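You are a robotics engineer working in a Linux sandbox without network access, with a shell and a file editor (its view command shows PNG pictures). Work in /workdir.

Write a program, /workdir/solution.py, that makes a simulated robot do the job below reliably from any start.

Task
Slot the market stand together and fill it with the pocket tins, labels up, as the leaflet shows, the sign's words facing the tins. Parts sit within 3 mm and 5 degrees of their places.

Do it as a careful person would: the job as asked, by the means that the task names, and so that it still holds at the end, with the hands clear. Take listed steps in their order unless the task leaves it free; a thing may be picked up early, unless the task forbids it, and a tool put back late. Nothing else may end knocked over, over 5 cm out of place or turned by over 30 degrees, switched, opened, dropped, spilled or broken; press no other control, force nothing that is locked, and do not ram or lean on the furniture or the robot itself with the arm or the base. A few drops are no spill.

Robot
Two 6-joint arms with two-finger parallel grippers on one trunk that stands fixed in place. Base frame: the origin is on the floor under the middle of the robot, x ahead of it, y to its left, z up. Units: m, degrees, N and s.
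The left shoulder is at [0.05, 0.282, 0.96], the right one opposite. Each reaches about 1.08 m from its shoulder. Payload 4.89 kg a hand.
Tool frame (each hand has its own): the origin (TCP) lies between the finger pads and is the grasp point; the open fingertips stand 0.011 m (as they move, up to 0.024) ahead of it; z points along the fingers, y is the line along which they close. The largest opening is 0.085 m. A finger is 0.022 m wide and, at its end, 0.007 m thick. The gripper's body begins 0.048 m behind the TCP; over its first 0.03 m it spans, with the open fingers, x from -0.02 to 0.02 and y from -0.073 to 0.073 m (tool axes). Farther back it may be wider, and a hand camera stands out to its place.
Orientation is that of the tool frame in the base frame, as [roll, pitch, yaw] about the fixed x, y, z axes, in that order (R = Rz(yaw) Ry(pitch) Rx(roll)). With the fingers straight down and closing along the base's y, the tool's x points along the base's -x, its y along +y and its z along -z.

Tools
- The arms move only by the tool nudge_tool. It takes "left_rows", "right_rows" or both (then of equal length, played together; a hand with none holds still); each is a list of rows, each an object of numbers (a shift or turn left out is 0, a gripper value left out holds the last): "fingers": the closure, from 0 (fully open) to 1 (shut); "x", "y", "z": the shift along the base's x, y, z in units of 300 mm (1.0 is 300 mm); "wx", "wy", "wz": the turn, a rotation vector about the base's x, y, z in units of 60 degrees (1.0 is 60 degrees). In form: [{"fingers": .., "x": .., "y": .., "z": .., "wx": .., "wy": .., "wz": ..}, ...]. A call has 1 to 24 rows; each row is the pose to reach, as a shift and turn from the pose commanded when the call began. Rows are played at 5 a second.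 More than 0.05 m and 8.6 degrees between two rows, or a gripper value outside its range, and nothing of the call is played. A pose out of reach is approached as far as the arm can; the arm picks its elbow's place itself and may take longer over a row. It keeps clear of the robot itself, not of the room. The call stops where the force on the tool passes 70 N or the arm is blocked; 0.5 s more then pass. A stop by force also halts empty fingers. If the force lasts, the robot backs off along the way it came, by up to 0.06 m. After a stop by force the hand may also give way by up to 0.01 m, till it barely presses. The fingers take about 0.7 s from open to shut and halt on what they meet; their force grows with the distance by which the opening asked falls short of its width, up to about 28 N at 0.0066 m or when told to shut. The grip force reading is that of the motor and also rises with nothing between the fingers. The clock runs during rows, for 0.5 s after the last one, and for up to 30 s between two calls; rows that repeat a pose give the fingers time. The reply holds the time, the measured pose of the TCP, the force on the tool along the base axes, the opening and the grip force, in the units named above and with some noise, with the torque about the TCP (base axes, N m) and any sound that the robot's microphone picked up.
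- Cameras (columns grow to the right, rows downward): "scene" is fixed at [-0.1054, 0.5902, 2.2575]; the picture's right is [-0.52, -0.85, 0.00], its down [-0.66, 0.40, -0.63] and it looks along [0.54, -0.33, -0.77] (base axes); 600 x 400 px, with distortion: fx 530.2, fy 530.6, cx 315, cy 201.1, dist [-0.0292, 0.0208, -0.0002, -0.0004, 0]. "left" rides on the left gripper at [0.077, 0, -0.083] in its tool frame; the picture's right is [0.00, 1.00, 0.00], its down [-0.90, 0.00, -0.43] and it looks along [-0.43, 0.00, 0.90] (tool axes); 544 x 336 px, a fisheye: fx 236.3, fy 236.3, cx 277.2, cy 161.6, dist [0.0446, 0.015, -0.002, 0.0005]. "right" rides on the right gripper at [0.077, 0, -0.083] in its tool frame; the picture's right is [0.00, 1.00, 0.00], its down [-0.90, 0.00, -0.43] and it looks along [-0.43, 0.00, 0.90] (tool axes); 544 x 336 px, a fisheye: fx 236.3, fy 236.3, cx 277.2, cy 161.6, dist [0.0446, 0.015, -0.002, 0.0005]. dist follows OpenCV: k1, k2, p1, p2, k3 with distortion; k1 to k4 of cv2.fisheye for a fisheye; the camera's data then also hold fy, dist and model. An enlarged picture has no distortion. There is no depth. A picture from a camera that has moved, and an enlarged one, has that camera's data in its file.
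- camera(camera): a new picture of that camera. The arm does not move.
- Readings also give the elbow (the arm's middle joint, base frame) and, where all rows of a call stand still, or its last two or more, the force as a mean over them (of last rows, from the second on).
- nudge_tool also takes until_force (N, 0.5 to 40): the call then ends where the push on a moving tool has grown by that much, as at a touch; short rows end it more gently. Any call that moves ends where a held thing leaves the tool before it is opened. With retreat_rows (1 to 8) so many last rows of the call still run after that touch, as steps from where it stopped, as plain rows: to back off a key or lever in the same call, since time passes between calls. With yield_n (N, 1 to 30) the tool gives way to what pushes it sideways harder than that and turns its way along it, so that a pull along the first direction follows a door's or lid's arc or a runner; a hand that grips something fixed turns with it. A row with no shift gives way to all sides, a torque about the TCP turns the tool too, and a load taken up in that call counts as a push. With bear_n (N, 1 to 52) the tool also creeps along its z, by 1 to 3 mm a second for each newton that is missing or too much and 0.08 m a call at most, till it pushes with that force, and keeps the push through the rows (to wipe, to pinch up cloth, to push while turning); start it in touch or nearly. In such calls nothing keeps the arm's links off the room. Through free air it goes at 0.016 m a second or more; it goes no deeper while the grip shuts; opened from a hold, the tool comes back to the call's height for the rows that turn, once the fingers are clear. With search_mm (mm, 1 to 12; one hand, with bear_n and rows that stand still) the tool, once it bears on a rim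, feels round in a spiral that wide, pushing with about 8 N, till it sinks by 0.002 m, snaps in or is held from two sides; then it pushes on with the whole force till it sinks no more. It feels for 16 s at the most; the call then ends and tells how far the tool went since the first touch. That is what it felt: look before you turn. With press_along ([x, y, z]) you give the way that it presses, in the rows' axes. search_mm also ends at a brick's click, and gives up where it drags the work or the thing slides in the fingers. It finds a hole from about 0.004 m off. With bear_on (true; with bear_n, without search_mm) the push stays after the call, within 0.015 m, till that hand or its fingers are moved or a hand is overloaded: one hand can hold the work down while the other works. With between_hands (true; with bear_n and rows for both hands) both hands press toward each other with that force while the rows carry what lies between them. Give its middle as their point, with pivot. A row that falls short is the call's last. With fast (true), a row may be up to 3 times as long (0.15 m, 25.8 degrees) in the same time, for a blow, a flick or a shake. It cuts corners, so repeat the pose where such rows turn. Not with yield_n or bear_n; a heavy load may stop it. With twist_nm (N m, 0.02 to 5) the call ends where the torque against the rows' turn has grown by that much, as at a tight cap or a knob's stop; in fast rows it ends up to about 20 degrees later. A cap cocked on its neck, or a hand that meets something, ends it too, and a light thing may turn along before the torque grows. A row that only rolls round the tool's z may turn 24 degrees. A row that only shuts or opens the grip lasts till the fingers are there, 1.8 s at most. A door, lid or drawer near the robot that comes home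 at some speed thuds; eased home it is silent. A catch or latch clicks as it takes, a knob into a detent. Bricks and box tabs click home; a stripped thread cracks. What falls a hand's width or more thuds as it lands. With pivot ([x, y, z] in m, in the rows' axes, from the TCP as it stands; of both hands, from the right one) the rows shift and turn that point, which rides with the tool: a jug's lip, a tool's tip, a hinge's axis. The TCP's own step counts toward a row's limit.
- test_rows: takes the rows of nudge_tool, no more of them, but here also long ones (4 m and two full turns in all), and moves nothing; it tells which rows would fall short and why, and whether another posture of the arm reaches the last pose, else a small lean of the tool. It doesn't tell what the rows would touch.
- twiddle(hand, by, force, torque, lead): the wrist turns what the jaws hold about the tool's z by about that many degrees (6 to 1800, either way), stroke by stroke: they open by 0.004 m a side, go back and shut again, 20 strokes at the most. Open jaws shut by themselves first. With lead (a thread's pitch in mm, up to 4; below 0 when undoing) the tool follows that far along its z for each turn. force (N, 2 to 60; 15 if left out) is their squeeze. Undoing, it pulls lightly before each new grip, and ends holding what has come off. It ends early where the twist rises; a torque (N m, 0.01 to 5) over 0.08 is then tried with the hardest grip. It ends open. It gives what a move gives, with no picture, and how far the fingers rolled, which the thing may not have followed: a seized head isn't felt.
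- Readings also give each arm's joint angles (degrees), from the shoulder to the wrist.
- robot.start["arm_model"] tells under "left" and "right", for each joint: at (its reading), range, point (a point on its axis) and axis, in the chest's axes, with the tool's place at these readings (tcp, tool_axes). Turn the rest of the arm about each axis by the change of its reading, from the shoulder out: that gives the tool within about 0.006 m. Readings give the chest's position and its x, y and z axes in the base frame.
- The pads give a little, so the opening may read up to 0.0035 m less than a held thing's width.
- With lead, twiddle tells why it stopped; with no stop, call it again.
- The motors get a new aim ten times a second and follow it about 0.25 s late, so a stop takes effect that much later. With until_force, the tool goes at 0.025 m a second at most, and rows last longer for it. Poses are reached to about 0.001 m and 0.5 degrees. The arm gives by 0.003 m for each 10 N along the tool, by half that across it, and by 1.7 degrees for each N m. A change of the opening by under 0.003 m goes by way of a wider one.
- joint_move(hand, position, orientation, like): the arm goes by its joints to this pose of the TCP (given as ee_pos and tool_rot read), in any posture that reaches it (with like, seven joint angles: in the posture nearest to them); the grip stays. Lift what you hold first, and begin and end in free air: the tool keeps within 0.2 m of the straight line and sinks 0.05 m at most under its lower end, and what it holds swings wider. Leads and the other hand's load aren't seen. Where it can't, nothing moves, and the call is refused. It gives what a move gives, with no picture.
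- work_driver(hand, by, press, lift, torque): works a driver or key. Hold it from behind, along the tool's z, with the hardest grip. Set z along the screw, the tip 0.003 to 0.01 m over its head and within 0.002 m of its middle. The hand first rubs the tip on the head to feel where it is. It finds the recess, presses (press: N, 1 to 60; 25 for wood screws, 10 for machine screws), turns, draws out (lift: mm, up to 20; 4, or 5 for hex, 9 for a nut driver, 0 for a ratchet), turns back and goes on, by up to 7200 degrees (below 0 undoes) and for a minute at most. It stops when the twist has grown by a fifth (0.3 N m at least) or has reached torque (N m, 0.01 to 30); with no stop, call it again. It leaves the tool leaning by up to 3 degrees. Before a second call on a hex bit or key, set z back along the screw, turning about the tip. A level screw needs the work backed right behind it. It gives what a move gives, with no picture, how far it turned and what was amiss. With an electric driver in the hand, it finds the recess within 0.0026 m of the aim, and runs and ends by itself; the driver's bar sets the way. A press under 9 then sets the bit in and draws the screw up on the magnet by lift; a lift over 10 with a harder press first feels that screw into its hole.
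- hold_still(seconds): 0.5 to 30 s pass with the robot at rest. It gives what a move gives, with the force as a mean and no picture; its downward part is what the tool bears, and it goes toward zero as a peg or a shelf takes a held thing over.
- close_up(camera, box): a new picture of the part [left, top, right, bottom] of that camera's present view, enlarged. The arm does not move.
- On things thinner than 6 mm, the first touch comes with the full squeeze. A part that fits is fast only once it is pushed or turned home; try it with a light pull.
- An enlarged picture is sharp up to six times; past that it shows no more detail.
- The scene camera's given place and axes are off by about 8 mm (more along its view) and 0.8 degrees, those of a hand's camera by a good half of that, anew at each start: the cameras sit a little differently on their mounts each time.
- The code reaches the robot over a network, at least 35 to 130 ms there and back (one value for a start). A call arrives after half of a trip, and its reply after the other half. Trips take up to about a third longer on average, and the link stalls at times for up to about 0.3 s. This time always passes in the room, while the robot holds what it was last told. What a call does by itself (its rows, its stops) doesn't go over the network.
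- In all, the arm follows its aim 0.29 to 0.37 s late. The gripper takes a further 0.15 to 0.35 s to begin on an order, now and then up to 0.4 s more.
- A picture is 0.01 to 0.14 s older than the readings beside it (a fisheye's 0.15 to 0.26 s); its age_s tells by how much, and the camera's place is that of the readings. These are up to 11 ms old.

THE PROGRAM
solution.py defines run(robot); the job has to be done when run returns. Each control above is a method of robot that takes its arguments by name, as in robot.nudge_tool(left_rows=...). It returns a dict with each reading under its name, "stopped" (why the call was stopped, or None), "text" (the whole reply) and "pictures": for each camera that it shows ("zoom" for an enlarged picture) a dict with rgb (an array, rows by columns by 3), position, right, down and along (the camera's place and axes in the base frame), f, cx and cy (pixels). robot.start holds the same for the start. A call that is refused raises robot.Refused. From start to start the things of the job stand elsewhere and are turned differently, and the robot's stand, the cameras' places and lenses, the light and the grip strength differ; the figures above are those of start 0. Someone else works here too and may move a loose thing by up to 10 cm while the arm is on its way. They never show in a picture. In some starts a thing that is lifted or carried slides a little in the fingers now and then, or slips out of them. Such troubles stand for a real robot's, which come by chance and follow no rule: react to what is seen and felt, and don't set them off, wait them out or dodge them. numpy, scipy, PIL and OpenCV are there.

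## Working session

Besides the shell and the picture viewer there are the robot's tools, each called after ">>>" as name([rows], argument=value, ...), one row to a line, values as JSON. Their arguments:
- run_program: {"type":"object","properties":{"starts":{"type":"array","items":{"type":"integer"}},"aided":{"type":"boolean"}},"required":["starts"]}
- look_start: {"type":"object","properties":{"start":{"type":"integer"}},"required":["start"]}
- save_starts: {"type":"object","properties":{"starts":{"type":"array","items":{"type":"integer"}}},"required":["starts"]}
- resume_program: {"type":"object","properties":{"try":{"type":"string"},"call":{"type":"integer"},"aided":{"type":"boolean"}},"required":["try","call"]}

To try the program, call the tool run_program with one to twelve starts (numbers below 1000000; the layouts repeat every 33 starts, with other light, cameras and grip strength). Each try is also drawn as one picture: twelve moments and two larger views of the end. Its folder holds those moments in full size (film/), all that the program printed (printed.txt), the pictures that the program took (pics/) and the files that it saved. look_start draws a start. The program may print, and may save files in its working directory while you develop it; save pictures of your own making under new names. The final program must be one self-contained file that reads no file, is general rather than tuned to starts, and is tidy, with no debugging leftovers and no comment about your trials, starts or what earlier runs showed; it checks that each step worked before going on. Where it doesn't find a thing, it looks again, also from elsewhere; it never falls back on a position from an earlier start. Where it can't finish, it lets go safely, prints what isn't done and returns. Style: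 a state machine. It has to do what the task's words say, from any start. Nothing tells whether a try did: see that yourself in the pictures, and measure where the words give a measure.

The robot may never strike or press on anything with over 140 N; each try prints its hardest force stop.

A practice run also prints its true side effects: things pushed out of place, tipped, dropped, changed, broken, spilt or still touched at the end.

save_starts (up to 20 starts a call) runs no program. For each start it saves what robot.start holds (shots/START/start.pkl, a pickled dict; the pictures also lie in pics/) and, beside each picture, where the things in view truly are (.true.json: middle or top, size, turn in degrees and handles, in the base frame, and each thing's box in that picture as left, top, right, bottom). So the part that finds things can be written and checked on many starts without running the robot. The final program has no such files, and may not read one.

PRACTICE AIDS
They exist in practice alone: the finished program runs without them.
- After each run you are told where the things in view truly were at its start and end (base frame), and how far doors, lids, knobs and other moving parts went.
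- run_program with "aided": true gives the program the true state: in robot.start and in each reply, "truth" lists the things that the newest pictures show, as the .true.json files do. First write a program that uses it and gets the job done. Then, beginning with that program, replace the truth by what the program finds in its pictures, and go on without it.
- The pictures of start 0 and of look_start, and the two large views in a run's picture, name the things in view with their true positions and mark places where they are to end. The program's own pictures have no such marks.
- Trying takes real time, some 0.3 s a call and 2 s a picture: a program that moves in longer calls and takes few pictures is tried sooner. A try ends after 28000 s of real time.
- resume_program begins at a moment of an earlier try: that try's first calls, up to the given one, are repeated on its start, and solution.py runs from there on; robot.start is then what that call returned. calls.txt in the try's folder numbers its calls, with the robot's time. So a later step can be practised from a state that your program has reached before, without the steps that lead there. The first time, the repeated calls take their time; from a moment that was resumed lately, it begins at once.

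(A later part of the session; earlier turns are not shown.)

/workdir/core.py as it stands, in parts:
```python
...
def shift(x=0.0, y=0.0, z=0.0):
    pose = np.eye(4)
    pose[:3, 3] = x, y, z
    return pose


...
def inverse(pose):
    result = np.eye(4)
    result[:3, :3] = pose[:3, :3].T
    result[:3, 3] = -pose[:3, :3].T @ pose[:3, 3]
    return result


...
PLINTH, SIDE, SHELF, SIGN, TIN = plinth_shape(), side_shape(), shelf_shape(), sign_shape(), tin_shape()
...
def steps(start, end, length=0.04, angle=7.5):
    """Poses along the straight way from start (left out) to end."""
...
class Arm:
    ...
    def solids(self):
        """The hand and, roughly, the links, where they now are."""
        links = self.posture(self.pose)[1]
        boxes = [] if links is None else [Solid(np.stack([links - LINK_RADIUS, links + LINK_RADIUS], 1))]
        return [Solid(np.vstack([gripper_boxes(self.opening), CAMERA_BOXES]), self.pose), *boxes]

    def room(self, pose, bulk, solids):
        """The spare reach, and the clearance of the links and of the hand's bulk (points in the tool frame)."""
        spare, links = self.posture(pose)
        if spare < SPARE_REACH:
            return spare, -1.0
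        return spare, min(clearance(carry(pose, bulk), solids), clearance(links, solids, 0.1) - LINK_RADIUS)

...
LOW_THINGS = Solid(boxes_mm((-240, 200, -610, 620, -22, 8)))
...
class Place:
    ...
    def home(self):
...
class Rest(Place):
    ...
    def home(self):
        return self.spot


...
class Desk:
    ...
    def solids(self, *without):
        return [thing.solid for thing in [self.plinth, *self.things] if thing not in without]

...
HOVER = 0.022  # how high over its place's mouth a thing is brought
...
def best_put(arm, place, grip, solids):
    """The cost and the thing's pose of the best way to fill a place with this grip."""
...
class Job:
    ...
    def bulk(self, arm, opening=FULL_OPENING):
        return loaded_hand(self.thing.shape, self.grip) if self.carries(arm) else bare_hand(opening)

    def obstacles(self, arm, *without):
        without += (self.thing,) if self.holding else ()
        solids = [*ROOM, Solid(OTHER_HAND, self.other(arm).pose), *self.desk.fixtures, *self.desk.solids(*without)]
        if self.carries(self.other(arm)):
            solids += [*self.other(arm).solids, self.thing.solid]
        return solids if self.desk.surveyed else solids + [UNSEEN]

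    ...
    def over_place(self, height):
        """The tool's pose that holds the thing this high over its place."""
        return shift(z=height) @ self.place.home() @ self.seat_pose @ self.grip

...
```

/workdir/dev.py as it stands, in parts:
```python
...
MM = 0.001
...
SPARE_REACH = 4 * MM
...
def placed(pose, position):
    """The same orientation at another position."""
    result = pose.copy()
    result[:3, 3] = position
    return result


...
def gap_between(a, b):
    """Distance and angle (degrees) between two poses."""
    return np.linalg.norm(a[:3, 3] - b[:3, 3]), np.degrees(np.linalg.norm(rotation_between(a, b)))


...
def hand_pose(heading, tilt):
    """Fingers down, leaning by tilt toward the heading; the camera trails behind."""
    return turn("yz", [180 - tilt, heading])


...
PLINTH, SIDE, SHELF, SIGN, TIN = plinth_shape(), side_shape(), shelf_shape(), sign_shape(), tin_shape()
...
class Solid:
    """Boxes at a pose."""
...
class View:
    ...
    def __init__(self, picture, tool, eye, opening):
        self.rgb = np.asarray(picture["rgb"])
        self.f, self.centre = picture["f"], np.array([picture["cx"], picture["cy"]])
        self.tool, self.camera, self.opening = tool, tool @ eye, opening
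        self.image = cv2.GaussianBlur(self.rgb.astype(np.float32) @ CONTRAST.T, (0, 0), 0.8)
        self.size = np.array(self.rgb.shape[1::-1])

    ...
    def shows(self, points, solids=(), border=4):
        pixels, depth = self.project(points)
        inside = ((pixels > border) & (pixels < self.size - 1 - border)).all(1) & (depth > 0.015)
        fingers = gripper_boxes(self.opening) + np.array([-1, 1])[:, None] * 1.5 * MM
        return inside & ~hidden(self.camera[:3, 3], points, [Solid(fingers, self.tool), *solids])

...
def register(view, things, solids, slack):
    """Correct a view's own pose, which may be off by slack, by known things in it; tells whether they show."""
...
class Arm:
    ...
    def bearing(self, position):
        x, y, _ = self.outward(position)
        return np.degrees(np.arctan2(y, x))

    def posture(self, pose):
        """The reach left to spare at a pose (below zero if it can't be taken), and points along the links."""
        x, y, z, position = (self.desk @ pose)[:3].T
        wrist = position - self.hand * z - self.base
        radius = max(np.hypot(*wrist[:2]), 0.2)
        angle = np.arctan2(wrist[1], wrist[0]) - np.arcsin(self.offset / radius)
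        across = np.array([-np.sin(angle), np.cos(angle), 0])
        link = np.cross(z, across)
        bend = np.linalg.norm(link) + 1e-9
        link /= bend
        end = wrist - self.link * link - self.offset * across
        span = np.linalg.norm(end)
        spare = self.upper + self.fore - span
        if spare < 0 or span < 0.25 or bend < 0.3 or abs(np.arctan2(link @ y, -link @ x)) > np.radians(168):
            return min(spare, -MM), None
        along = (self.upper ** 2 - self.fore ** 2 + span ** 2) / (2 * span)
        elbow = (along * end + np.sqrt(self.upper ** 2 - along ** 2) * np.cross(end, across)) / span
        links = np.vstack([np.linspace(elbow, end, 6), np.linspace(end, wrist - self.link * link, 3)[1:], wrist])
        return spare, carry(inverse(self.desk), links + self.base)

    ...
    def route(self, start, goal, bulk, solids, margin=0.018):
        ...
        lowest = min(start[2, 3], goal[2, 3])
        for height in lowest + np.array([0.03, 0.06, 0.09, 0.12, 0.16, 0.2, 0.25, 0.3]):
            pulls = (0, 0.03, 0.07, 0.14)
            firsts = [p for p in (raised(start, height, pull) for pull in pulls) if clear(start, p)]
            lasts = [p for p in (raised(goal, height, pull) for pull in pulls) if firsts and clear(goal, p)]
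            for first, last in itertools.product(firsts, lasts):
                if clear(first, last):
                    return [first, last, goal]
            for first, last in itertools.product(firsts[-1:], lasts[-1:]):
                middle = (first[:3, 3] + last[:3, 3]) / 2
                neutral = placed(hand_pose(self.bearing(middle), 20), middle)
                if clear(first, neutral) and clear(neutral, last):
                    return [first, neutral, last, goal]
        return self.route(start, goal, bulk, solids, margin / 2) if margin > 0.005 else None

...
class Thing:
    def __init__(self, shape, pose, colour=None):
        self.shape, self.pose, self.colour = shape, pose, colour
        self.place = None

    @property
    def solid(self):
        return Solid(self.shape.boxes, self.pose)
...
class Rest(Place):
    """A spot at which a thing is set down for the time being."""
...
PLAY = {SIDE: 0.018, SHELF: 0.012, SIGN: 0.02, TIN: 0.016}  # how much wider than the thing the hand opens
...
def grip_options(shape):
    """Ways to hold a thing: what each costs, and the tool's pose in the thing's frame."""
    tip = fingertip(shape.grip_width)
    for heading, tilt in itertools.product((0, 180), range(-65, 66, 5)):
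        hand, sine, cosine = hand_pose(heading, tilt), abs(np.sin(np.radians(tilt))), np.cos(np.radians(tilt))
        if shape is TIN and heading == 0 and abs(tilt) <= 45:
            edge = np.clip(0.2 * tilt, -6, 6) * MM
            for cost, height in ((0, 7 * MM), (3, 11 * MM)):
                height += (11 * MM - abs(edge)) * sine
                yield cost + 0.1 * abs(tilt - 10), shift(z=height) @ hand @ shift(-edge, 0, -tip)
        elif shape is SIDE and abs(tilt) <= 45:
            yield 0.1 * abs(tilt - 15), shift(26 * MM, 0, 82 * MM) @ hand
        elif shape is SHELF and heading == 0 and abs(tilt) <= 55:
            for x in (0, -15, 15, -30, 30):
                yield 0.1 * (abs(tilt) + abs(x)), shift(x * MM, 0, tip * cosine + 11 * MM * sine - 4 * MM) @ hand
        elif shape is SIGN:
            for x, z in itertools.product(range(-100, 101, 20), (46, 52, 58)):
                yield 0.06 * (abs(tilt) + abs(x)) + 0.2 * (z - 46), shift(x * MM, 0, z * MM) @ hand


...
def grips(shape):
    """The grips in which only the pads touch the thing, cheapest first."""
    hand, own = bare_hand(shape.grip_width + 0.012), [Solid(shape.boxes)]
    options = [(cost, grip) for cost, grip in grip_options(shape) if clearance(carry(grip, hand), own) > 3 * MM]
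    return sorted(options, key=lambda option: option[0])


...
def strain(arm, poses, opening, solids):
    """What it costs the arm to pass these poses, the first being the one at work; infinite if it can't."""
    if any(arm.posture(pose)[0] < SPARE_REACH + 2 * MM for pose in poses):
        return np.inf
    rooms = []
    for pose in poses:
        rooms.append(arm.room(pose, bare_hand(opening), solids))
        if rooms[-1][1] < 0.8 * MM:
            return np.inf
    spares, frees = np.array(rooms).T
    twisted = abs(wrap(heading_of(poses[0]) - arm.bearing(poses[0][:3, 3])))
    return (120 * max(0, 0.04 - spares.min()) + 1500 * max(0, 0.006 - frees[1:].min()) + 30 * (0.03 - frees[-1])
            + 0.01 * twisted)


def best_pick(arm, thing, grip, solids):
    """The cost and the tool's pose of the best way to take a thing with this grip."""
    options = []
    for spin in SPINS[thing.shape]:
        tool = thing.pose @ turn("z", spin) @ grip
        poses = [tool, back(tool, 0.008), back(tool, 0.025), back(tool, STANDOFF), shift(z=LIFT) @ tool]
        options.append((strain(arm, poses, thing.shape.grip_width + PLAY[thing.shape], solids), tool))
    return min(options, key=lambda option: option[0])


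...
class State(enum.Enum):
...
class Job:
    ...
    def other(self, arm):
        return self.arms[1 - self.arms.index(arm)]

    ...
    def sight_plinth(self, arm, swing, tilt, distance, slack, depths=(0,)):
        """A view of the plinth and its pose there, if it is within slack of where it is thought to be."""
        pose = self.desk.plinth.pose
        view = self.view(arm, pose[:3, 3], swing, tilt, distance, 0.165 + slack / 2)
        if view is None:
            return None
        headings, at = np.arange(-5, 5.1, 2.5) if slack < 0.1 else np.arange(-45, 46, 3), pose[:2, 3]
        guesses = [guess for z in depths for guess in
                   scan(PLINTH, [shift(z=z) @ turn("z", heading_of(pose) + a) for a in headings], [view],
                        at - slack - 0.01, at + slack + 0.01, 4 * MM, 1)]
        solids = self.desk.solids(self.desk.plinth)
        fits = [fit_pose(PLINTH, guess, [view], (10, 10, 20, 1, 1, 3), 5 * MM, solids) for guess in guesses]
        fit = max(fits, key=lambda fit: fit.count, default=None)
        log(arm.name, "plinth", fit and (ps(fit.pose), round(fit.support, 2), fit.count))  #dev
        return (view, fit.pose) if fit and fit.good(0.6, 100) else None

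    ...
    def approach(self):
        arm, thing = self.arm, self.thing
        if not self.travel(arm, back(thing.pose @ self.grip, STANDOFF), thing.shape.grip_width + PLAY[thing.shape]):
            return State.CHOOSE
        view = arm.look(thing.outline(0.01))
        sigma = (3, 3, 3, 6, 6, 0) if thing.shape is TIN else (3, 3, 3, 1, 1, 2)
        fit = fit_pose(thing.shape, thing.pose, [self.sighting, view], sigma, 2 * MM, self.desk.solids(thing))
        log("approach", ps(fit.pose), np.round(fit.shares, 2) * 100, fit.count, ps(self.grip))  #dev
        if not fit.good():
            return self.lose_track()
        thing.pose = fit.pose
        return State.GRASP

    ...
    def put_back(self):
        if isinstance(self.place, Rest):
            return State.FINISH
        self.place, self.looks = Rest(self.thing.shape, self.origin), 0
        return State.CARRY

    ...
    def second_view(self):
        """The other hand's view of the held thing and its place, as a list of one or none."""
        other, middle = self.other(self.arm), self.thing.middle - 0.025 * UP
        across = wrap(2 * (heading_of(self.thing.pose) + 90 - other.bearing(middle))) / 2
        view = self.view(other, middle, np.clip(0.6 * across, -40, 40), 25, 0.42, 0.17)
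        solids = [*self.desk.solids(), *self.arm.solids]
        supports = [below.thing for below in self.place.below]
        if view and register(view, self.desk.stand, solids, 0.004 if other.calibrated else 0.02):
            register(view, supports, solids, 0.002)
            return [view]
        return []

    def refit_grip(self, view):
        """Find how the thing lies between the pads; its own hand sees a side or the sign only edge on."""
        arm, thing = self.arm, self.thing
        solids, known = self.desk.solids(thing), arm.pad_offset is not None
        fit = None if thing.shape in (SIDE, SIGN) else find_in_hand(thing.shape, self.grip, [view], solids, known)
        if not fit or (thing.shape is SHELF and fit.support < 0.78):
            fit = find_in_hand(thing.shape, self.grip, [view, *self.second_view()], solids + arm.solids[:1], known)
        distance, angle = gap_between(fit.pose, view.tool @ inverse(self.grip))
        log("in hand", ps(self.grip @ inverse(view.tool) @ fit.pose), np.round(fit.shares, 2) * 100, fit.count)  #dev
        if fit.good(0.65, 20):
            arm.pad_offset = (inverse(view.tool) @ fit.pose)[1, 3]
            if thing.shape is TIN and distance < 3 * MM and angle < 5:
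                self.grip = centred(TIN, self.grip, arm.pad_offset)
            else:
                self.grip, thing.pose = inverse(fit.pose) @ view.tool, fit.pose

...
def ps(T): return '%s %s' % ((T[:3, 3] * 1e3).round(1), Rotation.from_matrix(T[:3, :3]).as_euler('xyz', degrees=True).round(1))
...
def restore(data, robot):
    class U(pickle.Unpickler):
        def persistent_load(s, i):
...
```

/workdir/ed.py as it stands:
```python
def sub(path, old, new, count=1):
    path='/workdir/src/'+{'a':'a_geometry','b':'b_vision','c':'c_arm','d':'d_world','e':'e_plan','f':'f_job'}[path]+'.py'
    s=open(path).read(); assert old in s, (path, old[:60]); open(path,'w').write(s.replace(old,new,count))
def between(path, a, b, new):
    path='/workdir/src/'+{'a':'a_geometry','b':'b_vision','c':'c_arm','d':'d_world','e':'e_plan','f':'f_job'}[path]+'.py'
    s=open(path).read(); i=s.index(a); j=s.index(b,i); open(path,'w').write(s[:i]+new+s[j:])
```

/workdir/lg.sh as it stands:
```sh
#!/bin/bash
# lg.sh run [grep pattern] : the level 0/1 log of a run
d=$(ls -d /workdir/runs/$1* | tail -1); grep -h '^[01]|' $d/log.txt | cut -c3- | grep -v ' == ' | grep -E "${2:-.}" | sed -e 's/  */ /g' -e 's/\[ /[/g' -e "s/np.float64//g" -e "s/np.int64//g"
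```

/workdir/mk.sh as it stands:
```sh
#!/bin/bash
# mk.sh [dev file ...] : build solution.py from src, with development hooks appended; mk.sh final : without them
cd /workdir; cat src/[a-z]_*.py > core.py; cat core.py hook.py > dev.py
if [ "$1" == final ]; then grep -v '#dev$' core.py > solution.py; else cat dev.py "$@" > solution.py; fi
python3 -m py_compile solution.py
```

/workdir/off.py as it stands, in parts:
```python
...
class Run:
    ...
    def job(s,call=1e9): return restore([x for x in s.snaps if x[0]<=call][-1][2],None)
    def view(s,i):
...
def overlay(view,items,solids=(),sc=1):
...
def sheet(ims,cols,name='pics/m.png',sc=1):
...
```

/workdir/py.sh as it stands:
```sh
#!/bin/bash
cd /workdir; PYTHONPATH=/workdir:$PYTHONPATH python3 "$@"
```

```bash
cd /workdir; ./lg.sh 016_start34 . | sed -n '/side cost/,$p' | cut -c1-150 | head -32; cat > /tmp/a.py <<'E'
from off import *
R=Run('016_start38'); ims=[]
for i in (30,32):
    j=R.job(33); v=R.view(i); th=j.thing
    arm=j.arm; 
    ims.append(overlay(v,[(PLINTH,j.desk.plinth.pose),(SIDE,th.pose)],j.desk.solids()))
sheet(ims,2)
E
./py.sh /tmp/a.py
```

```text
29 68s left side cost 3.6 ('right', '[-4.4 -421.6 -12.7] [0.1 -0. -0.1]', '[26. 0. 82.] [-180. 30. -180.]')
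32 76s inspect ('[-4.3 -421.9 -13. ] [-0. 0.1 -0.1]', (0.88), (345))
34 80s approach [-3.6 -422.5 -14.6] [0.2 0.1 -0. ] [82. 87.] 518 [26. -0. 82.] [-180. 30. -180.]
36 84s grasp None [-1. 0.1 -0. ] [-0.1 0.1 0.1] [0.1 0.2 0.5]
37 86s closed 8.8 31.8 [-0.1 -1.4 0.7]
38 89s lifted 8.8 [-0.7 -0.1 -1.7]
38 89s carry left side 0.3 [0. 0. 0.] [0. 0. 0.]
39 94s HALTED stopped in row 21 (right hand): the held thing left the tool; the commanded pose is now the measured one
48 117s found side [201.2 -203.4 -12.9] [-0.6 -0. 173.3] 0.62 134
48 117s left side cost 2.8 ('right', '[-4.3 -369.3 -12.6] [0.3 -0. 0. ]', '[26. 0. 82.] [180. 30. 180.]')
50 123s inspect ('[-4. -369.7 -13.1] [0.1 -0. 0. ]', (0.85), (325))
52 126s approach [-4.5 -370.2 -12.1] [0.3 -0.2 0.4] [68. 79.] 439 [26. -0. 82.] [180. 30. 180.]
54 130s grasp None [-0.1 1. -1. ] [0.1 0.1 0. ] [0.8 0.7 -0.4]
55 132s closed 9.1 32.2 [-0.1 -2.8 -0.1]
56 135s lifted 9.1 [0.5 -0.5 -1.2]
56 135s carry left side 0.3 [0. 0. 0.] [0. 0. 0.]
59 141s support [0.5 -1.1 0. ] [-0. -0. -0.1] [99.] 77
61 144s register [-0.2 1. -0.2] [-0. -0. 0.1] 0.76 189
61 144s register [-0. -0. -0.] [-0. -0. 0.] 0.76 189
61 144s in hand [1.1 -0.5 -29.5] [-0. -4.2 0.4] [83.] 297
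61 144s carry left side 1.8 [0. 0. 0.] [0. 0. 0.]
63 156s support [-0.2 -0.2 0. ] [-0. 0. 0.] [93.] 85
65 158s register [-0.3 0.9 -0. ] [-0.1 -0. 0.1] 0.85 259
65 158s register [-0. -0. -0.] [-0. -0. 0.] 0.85 257
65 158s in hand [-0.2 0.3 0.3] [-0. -0. 0.] [82.] 290
68 166s peck [0. 0.] [-0.4 -0.2 -0. ] [-0.1 -0.1 0.2] [1. -1.3 -0.1]
74 176s verify [-1.1 0.8 2. ] [0.4 -0.1 0.4] [75. 70.] 447
74 176s right side cost inf False
93 203s right side cost inf False
113 233s right side cost inf False
133 264s right side cost inf False
153 294s right side cost inf False
```

View /workdir/pics/m.png

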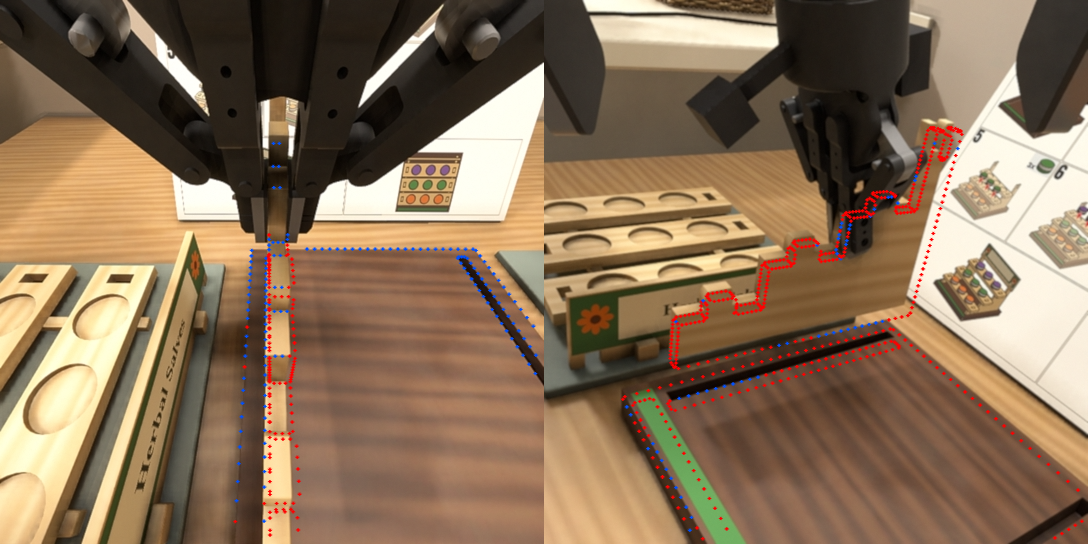

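View /workdir/runs/016_start34/film/11_418s.png

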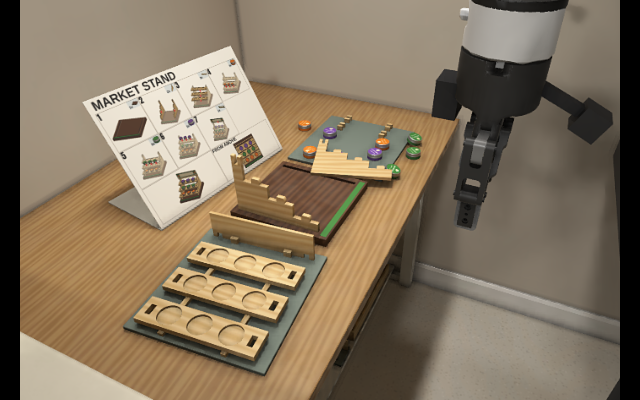

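```bash
cd /workdir; cat > /tmp/a.py <<'E'
from off import *
R=Run('016_start34')
for i in (38,39,40,56,57,58):
    c=R.calls[i]; r=c[2]; print(i,c[0],len(c[1].get('right_rows',[])),r.get('time_s'),r.get('right_ee_pos'),r.get('right_grip_width'),r.get('right_grip_force'),r.get('right_force'),r.get('stopped'))
print(R.calls[39][2]['text'][:900])
print(np.array([[row[k]*300 for k in 'xyz'] for row in R.calls[39][1]['right_rows']]).round(0).tolist())
R=Run('016_start14'); j=restore([x for x in R.snaps if x[0]==149 and x[1]=='CARRY'][0][2],None)
arm,place=j.arm,j.place
cost,seat=best_put(arm,place,j.grip,j.obstacles(arm)); j.seat_pose=inverse(place.home())@seat
goal=j.over_place(place.depth+HOVER); bulk=j.bulk(arm); S=j.obstacles(arm)+[LOW_THINGS]
print(ps(arm.target),ps(goal),arm.room(arm.target,bulk,S),arm.room(goal,bulk,S))
for h in (0,.03,.06,.1,.15,.2):
    print(h,[np.round(np.array(arm.room(shift(z=h)@p,bulk,S))*1e3,0) for p in (arm.target,goal)])
print([np.round(np.array(arm.room(p,bulk,S))*1e3,0).tolist() for p in steps(shift(z=.1)@arm.target,shift(z=.06)@goal)])
E
./py.sh /tmp/a.py
```

```text
38 nudge_tool 8 88.6 [0.8652, -0.4194, 0.8697] 0.0088 31.8 [-0.7, -0.1, -1.7] None
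39 nudge_tool 21 94.5 [0.8313, -0.0371, 0.929] 0.0 26.0 [0.5, 0.2, -0.3] stopped in row 21 (right hand): the held thing left the tool; the commanded pose is now the measured one
40 nudge_tool 3 95.9 [0.8322, -0.0368, 0.9593] 0.0 26.2 [-0.3, 0.4, -0.6] None
56 nudge_tool 8 134.6 [0.8636, -0.3669, 0.8717] 0.0091 32.0 [0.5, -0.5, -1.2] None
57 nudge_tool 21 139.7 [0.8706, 0.102, 0.8793] 0.0091 32.0 [0.7, 0.4, -1.3] None
58 nudge_tool 2 140.8 [0.8706, 0.1022, 0.8796] 0.0091 31.7 [-0.4, -0.4, -0.5] None
time_s: 94.5
left_ee_pos: [0.4381, 0.3398, 1.0992]
left_tool_rot: [179.8, -0.1, -180.0]
left_force: [-0.8, 0.4, -0.2]
left_ft_torque: [0.0, 0.02, 0.01]
left_grip_width: 0.0851
left_grip_force: 0.0
left_joint angles: [-8.1, -17.5, 0.0, 111.0, 93.4, 90.2, -8.1]
left_elbow: [-0.0633, 0.3961, 1.3638]
right_ee_pos: [0.8313, -0.0371, 0.929]
right_tool_rot: [179.7, 29.7, -179.8]
right_force: [0.5, 0.2, -0.3]
right_ft_torque: [-0.01, -0.01, 0.06]
right_grip_width: 0.0
right_grip_force: 26.0
right_joint angles: [20.1, 45.0, 0.0, 70.5, 143.9, 99.4, 17.4]
right_elbow: [0.3415, -0.3104, 1.2606]
right joints allow a turn about the tool's z of: [150.0, -190.0]
chest position: [0.0001, -0.0002, 0.9599]
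chest axes: [[1.0, 0.0, 0.0], [0.0, 1.0, 0.0], [0.0, 0.0, 1.0]]
heard: thud
stopped in row 21 (right hand): the held thing left the tool; the commanded pose is now the measured one
[[-23.0, -0.0, 10.0], [-47.0, -0.0, 20.0], [-70.0, -0.0, 30.0], [-93.0, -0.0, 40.0], [-117.0, -0.0, 50.0], [-140.0, -0.0, 60.0], [-140.0, -0.0, 60.0], [-132.0, 27.0, 60.0], [-125.0, 55.0, 60.0], [-117.0, 82.0, 60.0], [-109.0, 110.0, 60.0], [-101.0, 137.0, 60.0], [-94.0, 164.0, 60.0], [-86.0, 192.0, 60.0], [-78.0, 219.0, 60.0], [-70.0, 247.0, 60.0], [-63.0, 274.0, 60.0], [-55.0, 301.0, 60.0], [-47.0, 329.0, 60.0], [-39.0, 356.0, 60.0], [-32.0, 384.0, 60.0]]
[-153.8 -342.1   54.1] [175.3   9.3  13.8] [-69.   57.3  84.5] [-180.    25.1 -150. ] (np.float64(0.5451713968954609), np.float64(0.008046143584769287)) (np.float64(0.4611019391038998), np.float64(0.010130665148053277))
0 [array([545.,   8.]), array([461.,  10.])]
0.03 [array([532.,  30.]), array([455.,  24.])]
0.06 [array([517.,  30.]), array([446.,  30.])]
0.1 [array([494.,  30.]), array([430.,  30.])]
0.15 [array([460.,  30.]), array([407.,  30.])]
0.2 [array([423.,  30.]), array([379.,  30.])]
[[486.0, 30.0], [479.0, 30.0], [-1.0, -1000.0], [-1.0, -1000.0], [-1.0, -1000.0], [465.0, 30.0], [465.0, 30.0], [466.0, 30.0], [468.0, 30.0], [472.0, 30.0], [475.0, 30.0], [479.0, 30.0], [484.0, 30.0], [487.0, 30.0], [490.0, 30.0], [492.0, 30.0], [492.0, 30.0], [490.0, 30.0], [486.0, 30.0], [479.0, 30.0], [470.0, 30.0], [459.0, 30.0], [446.0, 30.0]]
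```

```bash
cd /workdir; sed -i "s/if 'sound' in r.get('text', ''): log('SOUND', \[l for l in r\['text'\].split('\\\\n') if 'sound' in l\], level=1)/if 'heard' in r.get('text', ''): log('SOUND', [l for l in r['text'].split('\\\\n') if 'heard' in l], level=1)/" hook.py; grep -n heard hook.py
cat > /tmp/e.py <<'E'
from ed import *
sub('b','''        self.tool, self.camera, self.opening = tool, tool @ eye, opening
''','''        self.tool, self.camera, self.opening, self.blockers = tool, tool @ eye, opening, []
''')
sub('b','[Solid(fingers, self.tool), *solids]','[Solid(fingers, self.tool), *self.blockers, *solids]')
between('f','''        solids = [*self.desk.solids(), *self.arm.solids]''','''    def refit_grip''','''        if view is None:
            return []
        view.blockers = self.arm.solids
        if not register(view, self.desk.stand, self.desk.solids(), 0.004 if other.calibrated else 0.02):
            return []
        register(view, [below.thing for below in self.place.below], self.desk.solids(), 0.002)
        return [view]

''')
sub('f','solids + arm.solids[:1], known','solids, known')
# wrist limit
sub('c','def posture(self, pose):','def posture(self, pose, wrist_limit=168):')
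sub('c','> np.radians(168)','> np.radians(wrist_limit)')
sub('e','arm.posture(pose)[0] < SPARE_REACH + 2 * MM','arm.posture(pose, 150)[0] < SPARE_REACH + 2 * MM')
sub('c','''            for first, last in itertools.product(firsts[-1:], lasts[-1:]):
                middle = (first[:3, 3] + last[:3, 3]) / 2
                neutral = placed(hand_pose(self.bearing(middle), 20), middle)
''','''            for first, last, swing in itertools.product(firsts[-1:], lasts[-1:], (0, -45, 45)):
                middle = (first[:3, 3] + last[:3, 3]) / 2
                neutral = placed(hand_pose(self.bearing(middle) + swing, 20), middle)
''')
# deeper grips
sub('e','''            yield 0.1 * abs(tilt - 15), shift(26 * MM, 0, 82 * MM) @ hand
''','''            for z in (58, 64, 70, 82):
                yield 0.1 * abs(tilt - 15) + 0.25 * (z - 58), shift(25 * MM, 0, z * MM) @ hand
''')
sub('e','''(46, 52, 58)):
                yield 0.06 * (abs(tilt) + abs(x)) + 0.2 * (z - 46)''','''(30, 38, 46, 52, 58)):
                yield 0.06 * (abs(tilt) + abs(x)) + 0.2 * (z - 30)''')
# grasps that failed are avoided
sub('d','''        self.place = None

    @property
    def solid''','''        self.place, self.failed = None, []  # the tool's poses of grasps that came to nothing

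    @property
    def solid''')
sub('e','''        options.append((strain(arm, poses, thing.shape.grip_width + PLAY[thing.shape], solids), tool))
''','''        gaps = [gap_between(tool, failed) for failed in thing.failed]
        repeats = sum(distance < 0.015 and angle < 20 for distance, angle in gaps)
        options.append((8 * repeats + strain(arm, poses, thing.shape.grip_width + PLAY[thing.shape], solids), tool))
''')
sub('f','''        self.place, self.looks = Rest(''','''        self.thing.failed.append(self.origin @ self.grip)
        self.place, self.looks = Rest(''')
sub('f','''thing.shape.grip_width + PLAY[thing.shape]):
            return State.CHOOSE''','''thing.shape.grip_width + PLAY[thing.shape]):
            thing.failed.append(thing.pose @ self.grip)
            return State.CHOOSE''')
E
./py.sh /tmp/e.py; ./mk.sh; cat t_plan.py; ./py.sh -c "
from dev import *
for s in (SIDE,SIGN): print(s.name,len(grips(s)),[ps(g) for c,g in grips(s)[:6]])"
```

```text
23:            if 'heard' in r.get('text', ''): log('SOUND', [l for l in r['text'].split('\n') if 'heard' in l], level=1)
from t_dry import *
def world(n):
    f,job=setup(n); D=job.desk; P=job.arms[0].desk; B=inverse(P)
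    for t in truth(n):
        nm=t['name']; c=np.array(t['centre'])
        if 'side' in nm: T=B@shift(c[0],c[1],.749)@turn('z',t['yaw']+90); T=placed(turn('z',(heading_of(T)+90)%180-90),T[:3,3]); D.add(Thing(SIDE,T))
        elif 'shelf' in nm: D.add(Thing(SHELF,B@shift(c[0],c[1],.757)@turn('z',t['yaw'])))
        elif 'sign' in nm: T=B@shift(c[0],c[1],.749)@turn('z',t['yaw']); T=placed(turn('z',(heading_of(T)+90)%180-90),T[:3,3]); D.add(Thing(SIGN,T))
        elif nm.endswith('tin'): D.add(Thing(TIN,B@shift(c[0],c[1],c[2]-.0095),nm.split()[0]))
    D.surveyed=True
    for a in job.arms:
        a.calibrated=np.linalg.norm(a.desk[:2,3]-a.base[:2])<1.03; job.park(a)
    return f,job
if __name__=='__main__':
  brief=sys.argv[1]=='-b'
  for n in map(int,sys.argv[1+brief:]):
    f,job=world(n); D=job.desk; print('start',n,len(D.things),end=' ' if brief else '\n')
    for place in D.places:
        t=time.time()
        if job.choose() is not State.INSPECT:
            print('  ',place.name,'NONE',len(D.loose(place.shape,place.colour)),end=' ' if brief else '\n'); place.thing=Thing(place.shape,place.home()); continue
        arm,thing,grip=job.arm,job.thing,job.grip; tool=thing.pose@grip; job.park(job.other(arm))
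        c0=best_pick(arm,thing,grip,job.obstacles(arm,thing))[0]
        c,seat=best_put(arm,place,grip,job.obstacles(arm,thing)); put=seat@grip
        r=arm.route(shift(z=LIFT)@tool,shift(z=place.depth+HOVER)@put,loaded_hand(thing.shape,grip),job.obstacles(arm,thing)+[LOW_THINGS])
        line='  %-17s %-5s %.1f+%.1f from %s off %s head %.0f->%.0f tilt %.0f lean %.0f spare %.3f %.3f route %s %.1fs'%(place.name,arm.name,c0,c,(thing.pose[:2,3]*1e3).round(),(grip[:3,3]*1e3).round(),wrap(heading_of(tool)),heading_of(put),np.degrees(np.arcsin(-tool[2,0])),tilt_of(seat),arm.posture(tool)[0],arm.posture(put)[0],r and len(r),time.time()-t)
        if not brief: print(line)
        elif not r or c0>7 or (c>7 and place.shape is not SIGN): print('\n'+line,end='')
        thing.pose=placed(turn('z',heading_of(seat)),place.home()[:3,3]); place.fill(thing)
    print()
side 63 ['[25.  0. 58.] [180.  15. 180.]', '[25.  0. 58.] [180.  20. 180.]', '[25.  0. 58.] [180.  25. 180.]', '[25.  0. 64.] [180.  15. 180.]', '[25.  0. 58.] [180.  30. 180.]', '[25.  0. 64.] [180.  10. 180.]']
sign 1890 ['[ 0.  0. 30.] [180.   0. 180.]', '[ 0.  0. 30.] [180.   0.  -0.]', '[ 0.  0. 30.] [180.  -5. 180.]', '[ 0.  0. 30.] [180.   5. 180.]', '[ 0.  0. 30.] [180.  -5.  -0.]', '[ 0.  0. 30.] [180.   5.  -0.]']
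```

```bash
cd /workdir; ./lg.sh 016_start41 . | sed -n '/middle shelf cost/,$p' | grep -v -E 'grasp|closed|lifted|support|inspect|approach' | cut -c1-120 | awk '/tin 2 cost|tin 1 cost|tin 3 cost/{skip=1} /sign cost|shelf cost/{skip=0} !skip' | head -75
```

```text
96 215s middle shelf cost 12.9 ('left', '[-17.6 331.9 -5. ] [0.1 -0. -4.3]', '[0. 0. 18.8] [180. 40. 180.]')
104 231s carry middle shelf 0.7 [0. 0. 0.] [0. 0. 0.]
107 238s in hand [-0.6 0.2 -0.6] [0.2 -0.2 -0. ] [94.] 111
110 244s peck [0. 0.] [0.1 -0.7 10. ] [0.1 -0. -0. ] [-1. 0.8 0.1]
112 247s peck [0. 0.2] [-0. -0.1 9.7] [0.1 0.1 0. ] [-0.6 -0.2 -0.8]
114 251s peck [0. 0.6] [-0.3 0. 9.5] [0.1 -0. -0. ] [0.1 -0.4 0.2]
117 257s peck [0. 0.8] [-0.4 0.5 0.2] [-0.1 0.1 0. ] [-4.6 -0.8 3. ]
122 264s verify [0.4 0.7 0.6] [-0.2 0.2 0.5] [73. 96.] 402
122 264s top shelf cost 36.0 ('left', '[-23.3 254. -4.9] [-0.1 0. -4.3]', '[-15. -0. 18.8] [-180. 40. -180.]')
130 280s carry top shelf inf [0. 0. 0.] [0. 0. 0.]
130 280s carry rest 0.6 [0. 0. 0.] [0. 0. 0.]
132 282s in hand [-0.5 0.1 -0.1] [0.2 -0.3 -0.1] [90.] 136
134 287s peck [0. 0.] [-0.4 0.5 -0.2] [0.1 -0.2 -0.1] [0.6 0. 1.4]
136 290s top shelf cost 34.3 ('left', '[-22.9 255.2 -4.9] [-0.1 -0.1 -4.3]', '[-15. 0. 18.8] [-180. 40. -180.]')
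145 308s carry top shelf 17.0 [-0. 0.5 0. ] [6. 0. 0.]
148 314s in hand [0. -0.2 -0.7] [-0.1 -0.3 0.1] [85.] 128
151 321s peck [0. 0.] [-0.4 0.3 10.9] [-0. 0. -0.] [-2.4 -1.1 -0.4]
153 324s peck [0. -0.4] [-0.5 0.1 11. ] [-0. -0.1 -0. ] [-1. -0.2 -0.5]
155 327s peck [0.2 -0.6] [-0.4 -0.5 11.4] [-0. -0.1 -0. ] [-1.5 0.9 -0.3]
157 331s peck [0.4 0.8] [-1. 1.2 9.8] [-0. -0.1 -0. ] [-1.8 0.2 -0.5]
159 334s peck [1. -0.4] [-0.5 -0. 10.9] [-0.1 0.1 -0.1] [-4.3 0.2 0.5]
161 337s peck [0.8 -0.8] [0. -0.6 11.9] [-0.1 -0. -0. ] [-1.7 0.2 -0.2]
163 341s peck [1.4 0.6] [0.3 -0. 12.8] [-0.1 0. -0.1] [-2.7 0.5 -0.1]
165 342s in hand [0. 0. -0.1] [-0. 0.1 -0. ] [84.] 126
168 348s peck [1.4 0.8] [1.3 1.1 14.1] [-0. -0. -0.1] [-0.5 0.1 0.7]
170 352s peck [0.2 -1.4] [0.6 -1.2 13.8] [-0. -0. -0.2] [-1.2 -0. 0.3]
172 355s peck [2. 0.2] [1.6 0. 13.8] [-0. 0.1 -0.1] [-0.7 -0.4 0.7]
174 360s peck [-1.2 -1.4] [-1.2 -0.4 2.3] [-0.3 0.2 -0. ] [-0.2 1.1 0.3]
179 367s verify [0.8 -0.1 0.1] [0.1 0.1 -0.1] [81. 97.] 425
339 694s sign cost 39.3 ('left', '[-28.5 184. -13.4] [-0.1 0. -4.3]', '[-100. 0. 58.] [180. 60. 180.]')
342 706s sign face 1.0 0.00 2553
348 722s carry sign 28.2 [0. 2.9 0.3] [12. -0. -0.]
353 733s register [0.8 -0. 0.2] [0. 0. 0.1] 0.82 800
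353 733s register [-0.8 0.3 -0.5] [0. -0. -0.] 0.65 207
353 733s in hand [-1.1 0.3 -1.7] [-0. 0.5 -0.2] [90.] 213
355 738s peck [0. 0.] [0.7 -0.5 30.7] [-0.1 0.2 0.2] [-0.1 -0.4 0.7]
357 742s peck [-0.2 0.2] [-0.5 -0.2 30.3] [-0.1 0. 0.2] [0.1 -1. 0.4]
359 745s peck [0. 0.6] [-0. 0.6 30.7] [-0.1 -0. 0.1] [-0.1 0.7 0.6]
361 749s peck [0.2 0.6] [-0.1 1.5 30.5] [-0.1 -0. 0.1] [-0.4 -0.8 0.4]
363 752s peck [0.2 0. ] [-0.4 0.6 30.5] [-0.1 -0. 0.1] [-0.4 0.8 1.1]
365 755s peck [-0.4 -1. ] [-0.5 -0.9 30.4] [-0.1 -0. 0.1] [0.7 0.2 0.9]
367 759s peck [1.6 0.2] [1.5 0.3 30.9] [0. -0. -0.3] [0.4 -0.5 1.5]
371 762s register [0.8 0.2 0.3] [0.1 0. 0.1] 0.81 819
371 762s register [-0.8 0.4 -0.4] [0. -0. -0.] 0.67 210
371 762s in hand [0.5 0.2 -0.4] [-0. -0.2 -0.2] [91.] 216
375 772s peck [-1.8 0. ] [-2.4 -0.2 20.5] [-0.2 0.2 -0.1] [0.8 -0.6 0.9]
378 776s peck [0. -1.8] [-1.5 -2.4 21. ] [-0.2 0.4 -0.1] [-3.7 0.3 -0.6]
381 782s peck [0.2 -1.6] [-1.6 -2.2 21.1] [-0.1 0.2 -0.1] [-2.5 0.7 -1.4]
384 787s peck [0. 1.8] [-1.2 1.2 20.8] [-0.3 0.1 -0.2] [-4.1 -0.2 -0.1]
387 792s peck [0.4 -1.4] [-0.9 -1.5 21.1] [-0.4 0.1 0.1] [-4.4 -0.2 -1.3]
390 797s peck [0. 2.2] [-1.3 2.7 21.2] [-0.2 -0. -0.2] [-4.1 -1.3 -0.7]
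393 802s peck [0.4 1.8] [-0.5 1.4 21.5] [-0.2 -0.1 0.1] [-4.9 -0.1 0. ]
397 805s register [1.2 -0.4 0.1] [0.1 0. 0. ] 0.77 768
397 805s register [-1.6 0.4 0. ] [-0. -0. 0.] 0.70 221
397 805s in hand [-0.1 0.2 -0.2] [-0. -0.1 -0.1] [92.] 217
401 814s peck [1.4 -1. ] [0.6 -1. 29.5] [-0.1 -0.1 0.4] [0.5 -0.4 1.3]
403 817s peck [1.8 1. ] [1.7 1. 29.9] [-0. -0.1 -0.1] [0. -0.2 1.3]
405 820s peck [2. -0.8] [1.5 -0.6 29.5] [-0. -0.1 -0.1] [0.4 -0.7 1.3]
407 824s peck [1.4 -1.8] [1.8 -1.5 29.9] [-0.1 -0.1 -0.1] [1.1 0.1 1.9]
410 830s peck [-1.6 0. ] [-2.9 0.3 21.2] [-0.3 -0.2 0.2] [0.5 -0.5 1.8]
413 835s peck [0.4 2.4] [-1.7 2.4 20.4] [-0.3 0.2 -0. ] [-4. -0.2 -0.2]
416 840s peck [1. -2.6] [-0.9 -3.2 20.8] [-0.3 0.4 -0.1] [-3.9 0.6 -1.3]
417 842s carry rest 0.2 [0. 0. 0.] [0. 0. 0.]
421 850s register [-0.3 0.1 0.5] [-0. 0.2 0.1] 0.76 535
421 850s in hand [1.3 -0.2 -0.5] [-0.1 0. 0. ] [95.] 244
423 856s peck [0. 0.] [0.7 -0.2 11.6] [0.3 -0.2 0.3] [0.1 -0.8 0.6]
425 860s peck [-0.4 0.2] [0.3 0.8 -0.5] [0.2 -0.8 0.2] [0.1 -0.3 0.9]
427 864s sign cost 39.0 ('left', '[-26.3 185.4 -11.8] [0.3 -0.9 -3.8]', '[-100. 0. 58.] [180. 65. -180.]')
430 876s sign face 1.0 0.00 2553
437 895s carry sign 24.7 [0. 2.4 0.2] [10. -0. -0.]
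442 905s register [1.2 -0.1 0.2] [0.1 0. 0.1] 0.80 774
442 905s register [-0.9 0.4 -0.7] [0. -0. -0.] 0.67 213
442 905s in hand [-0.9 0.2 -1.5] [-0. 0.3 -0.2] [94.] 221
445 912s peck [0. 0.] [-0.3 0.9 30.5] [-0. -0.2 0.1] [0.5 -0.5 0.6]
447 916s peck [0. -0.2] [-0.6 0.7 30.5] [0. -0.2 0. ] [0.7 0.2 1.5]
```

```bash
cd /workdir; ./lg.sh 016_start41 . | awk '$1>=445' | grep -v -E 'grasp|closed|lifted|register|inspect|approach' | cut -c1-110 | head -70; for r in 014_start8 015_start10 015_start28; do echo $r; ./lg.sh $r . | sed -n '/carry sign/,$p' | grep -E 'peck|carry|verify' | cut -c1-110; done
```

```text
445 912s peck [0. 0.] [-0.3 0.9 30.5] [-0. -0.2 0.1] [0.5 -0.5 0.6]
447 916s peck [0. -0.2] [-0.6 0.7 30.5] [0. -0.2 0. ] [0.7 0.2 1.5]
449 919s peck [0. -0.4] [-0.8 0.6 30.5] [0. -0.2 0. ] [-0.4 -0.3 1.8]
451 923s peck [0.2 -0.4] [-0. 0.6 30.6] [0. -0.2 0. ] [0.1 -0.5 1.2]
453 926s peck [0. -0.6] [0.6 -0.4 30.6] [0. -0.2 0.1] [0.4 0.1 0.2]
455 929s peck [-0.6 -0.6] [0.4 -0.4 30.7] [0. -0.2 0. ] [-0.2 -0.3 0.6]
457 933s peck [-1. -0.8] [-1.1 -0.2 30.5] [0. -0.2 0. ] [-0.1 -0.3 0.5]
459 934s support [-0.3 -0.1 0. ] [0.1 0. -0. ] [80.] 89
459 934s support [-0.2 -0.1 0. ] [0. 0. -0.] [73.] 61
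461 936s in hand [0.5 0.1 -1.1] [-0. -0.1 -0.1] [91.] 216
464 943s peck [-0.2 -1.4] [0.1 -1.5 29.2] [-0. -0.2 -0.2] [0.9 0. 2.3]
466 946s peck [1.6 0.6] [1.5 0.8 29.5] [-0. -0.2 -0.2] [0.1 -0.1 1.5]
469 953s peck [-1.4 -1. ] [-1.2 -0.7 19.1] [-0.4 0.4 -0.2] [0. -0.3 0.7]
472 958s peck [0. 2.] [-0.5 1.3 18.7] [-0.4 0.6 -0.2] [-2.6 0.2 -1. ]
475 963s peck [0. 2.2] [-0.7 1.8 18.5] [-0.4 0.4 -0.1] [-3.7 -1.6 -0.2]
478 968s peck [0. -2.] [-0.8 -1.7 18.5] [-0.3 0.3 0. ] [-2.9 0.6 0.2]
481 973s peck [0.2 2.4] [-0.7 2. 18.8] [-0.3 0.3 -0.2] [-3.3 0.2 -1.3]
483 975s support [0.7 0.1 0. ] [0.1 0. -0. ] [76.] 87
483 975s support [0.5 -0.1 0. ] [0. 0. -0.] [80.] 68
485 976s in hand [0. 0. 0.2] [-0.1 -0.1 -0.1] [91.] 215
488 983s peck [2. -0.4] [2.8 0.6 29.8] [-0.1 -0.4 0.3] [-0.4 0.9 1. ]
490 987s peck [1.8 -0.8] [1.7 0.8 29.8] [-0.2 -0.4 0.3] [-0.4 -1.2 1.9]
492 990s peck [1.8 -0.8] [2.4 0. 29.9] [-0. -0.4 -0.2] [-0.1 0.8 1.7]
494 994s peck [1.6 -1.2] [2.6 -1. 29.9] [0.1 0.1 -0.1] [0.7 -0.2 0.9]
497 1000s peck [-2.4 0.2] [-1.8 1. 19.3] [-0.4 -0.3 -0.3] [0.3 0. 0.5]
500 1005s peck [0. -2.6] [-0.9 -1.9 19.2] [-0.4 0.4 -0.3] [-2.4 -0.3 -1. ]
503 1010s peck [0.2 -2.8] [-0.1 -2.6 19.3] [-0.2 0.5 -0.5] [-3.5 -0. 0.8]
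504 1012s carry rest 0.2 [0. 0. 0.] [0. 0. 0.]
508 1020s in hand [0.5 -0.3 -0.5] [-0.1 -0.2 0.1] [95.] 243
511 1028s peck [0. 0.] [0.5 -0.2 -1.3] [0.1 0.1 -0. ] [-0.1 -0.4 1.3]
513 1032s sign cost 39.0 ('left', '[-24.3 185.3 -14.5] [0.4 0.2 -4.1]', '[-100. 0. 58.] [180. 65. -180.]')
516 1042s sign face 1.0 0.00 2553
522 1059s carry sign 24.8 [0. 2.4 0.2] [10. -0. -0.]
525 1066s support [-0.1 0.1 -0. ] [-0. 0. 0.] [80.] 81
525 1066s support [-0.1 -0.1 0. ] [0. 0. -0.] [67.] 75
527 1070s in hand [-1. 0.1 -1.6] [-0.1 0.3 -0.2] [94.] 222
529 1075s peck [0. 0.] [-0.5 0.3 29.9] [0.2 0. -0.1] [-1. 0.1 1.2]
531 1078s peck [0.2 -0.4] [0.6 1. 30.4] [0.2 0. -0.1] [-0.2 -0.3 1.1]
533 1082s peck [0.2 -0.4] [0.4 0.1 30.1] [0.2 0. -0.2] [0.4 0.8 0.8]
535 1085s peck [0. -0.8] [0.1 -2. 30.3] [0.2 0. -0.1] [0.4 -1. 0.6]
537 1089s peck [-0.2 -0.6] [-0.4 -0. 30.1] [0.2 -0.2 -0.1] [0.1 -0.5 1.6]
539 1092s peck [0.2 -0.8] [0.4 -0.1 30.3] [-0.2 -0.1 -0.1] [-0.1 0.1 1.9]
541 1095s peck [-0.2 -1. ] [0.2 -0.9 30.3] [-0.2 -0.1 -0.1] [0.3 0.8 1.2]
543 1097s support [-0.1 -0.2 0. ] [0.2 0. -0. ] [79.] 88
543 1097s support [-0.1 -0.1 0. ] [0. 0. -0.] [78.] 64
545 1098s in hand [0.7 0.1 -0.5] [-0. -0.1 -0.1] [91.] 215
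549 1108s peck [-1.6 -0.6] [-1.5 -0.5 18.7] [0.1 0.1 -0.1] [0.6 0.3 1. ]
552 1114s peck [0. 1.6] [-0.5 1.3 19.4] [0. 0.4 -0.2] [-2.4 0.2 -2. ]
555 1119s peck [0. 2.] [-0.5 2.5 20. ] [-0.1 -0. -0.2] [-3.2 -0.2 -2.3]
558 1124s peck [0. -1.4] [-0.3 -0.7 20.6] [-0.2 -0.1 -0.3] [-3.1 -0.3 -1.8]
561 1130s peck [0. -1.8] [0.1 -1.9 20.8] [-0.6 -0.1 -0.4] [-3.8 0.5 -2.9]
564 1135s peck [0. 1.4] [-0.4 1.3 19.9] [-0.1 0.1 -0.2] [-2.6 0.1 -1.4]
567 1140s peck [0.2 2. ] [-0. 2. 20.] [-0.3 0. -0.4] [-3. -0. -4.]
569 1142s support [0. 0.5 -0. ] [-0.1 0. 0. ] [81.] 91
569 1142s support [-0.1 -0. -0. ] [0. 0. -0.] [84.] 77
571 1143s in hand [0.9 -0.1 2.2] [-0.1 -1.1 -0.1] [91.] 215
574 1150s peck [2. -0.2] [2.8 0.7 30.4] [0.2 -0.1 0.3] [-0.2 0.2 1.2]
576 1153s peck [2. -0.6] [2.5 0.3 30.3] [-0.2 -0. 0.4] [-0.2 -0.3 0.3]
578 1157s peck [2. -1.] [2.4 -0.7 30.2] [-0.1 -0. -0.1] [0.6 1.1 1.5]
581 1164s peck [-2.2 0.4] [-1.1 1.2 8.3] [-0.5 -0.5 0.1] [-0.1 0.2 0.2]
587 1177s sign face -1.0 0.31 2468
587 1177s verify [-1.2 -0.9 -0.7] [0.1 0.3 0.5] [88. 92.] 305
592 1188s cpu 128 s
014_start8
307 591s carry sign 28.3 [-0. 4.8 0.5] [12. 0.1 0. ]
313 606s peck [0. 0.] [0.3 0.4 17.3] [-0.9 -0.3 -0. ] [-1.6 -0. 1.9]
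316 612s peck [-0.2 -0.4] [-0.2 0.2 9. ] [-0.9 0.2 0.2] [-2.1 -0. 1.3]
321 621s verify [0.2 0.7 -1.6] [11.8 -0.1 0. ] [47. 50.] 145
323 623s verify [-0.3 1.1 -1.9] [12.7 0.1 0. ] [41. 37. 39.] 208
015_start10
345 687s carry sign 24.7 [-0. 2.4 0.2] [10. 0.1 0. ]
352 702s peck [0. 0.] [0.2 -0.2 31.4] [-0.6 -0.1 0.1] [-0.8 -0.8 0.6]
354 706s peck [-0.2 0.4] [0.2 -0.3 31.2] [-0.1 -0.2 0.1] [-0.3 -0.7 1.6]
357 714s peck [-0.2 0.6] [0.5 1.5 9.3] [-0.6 0.1 -0.2] [-2.2 0.5 0.6]
363 726s verify [-1.1 0.8 -0.6] [0.1 0.1 0.4] [81. 90.] 289
015_start28
296 600s carry sign 23.1 [-0. 2.2 0.2] [9. 0.1 0. ]
303 622s peck [0. 0.] [-0.4 0.4 31. ] [0. 0.2 -0.3] [0.9 -0.2 1.9]
305 625s peck [0.2 -0.4] [-0.4 -0.1 30.7] [0. 0.2 0.1] [-0.5 0.1 0.3]
307 629s peck [0.4 -0.6] [0.4 -0.1 31.1] [0.1 -0.1 0.1] [-0.7 0.5 0.6]
309 632s peck [0. -1.] [-0.2 -0.6 31. ] [0.1 -0.1 0.1] [-1.1 -0.4 1.4]
311 638s peck [0.6 1. ] [-0. 0.6 9.3] [-0.1 0. 0.1] [0.9 0.9 0.4]
318 652s verify [-1.1 0.1 -0.7] [0.1 0.1 0.2] [80. 94.] 311
```

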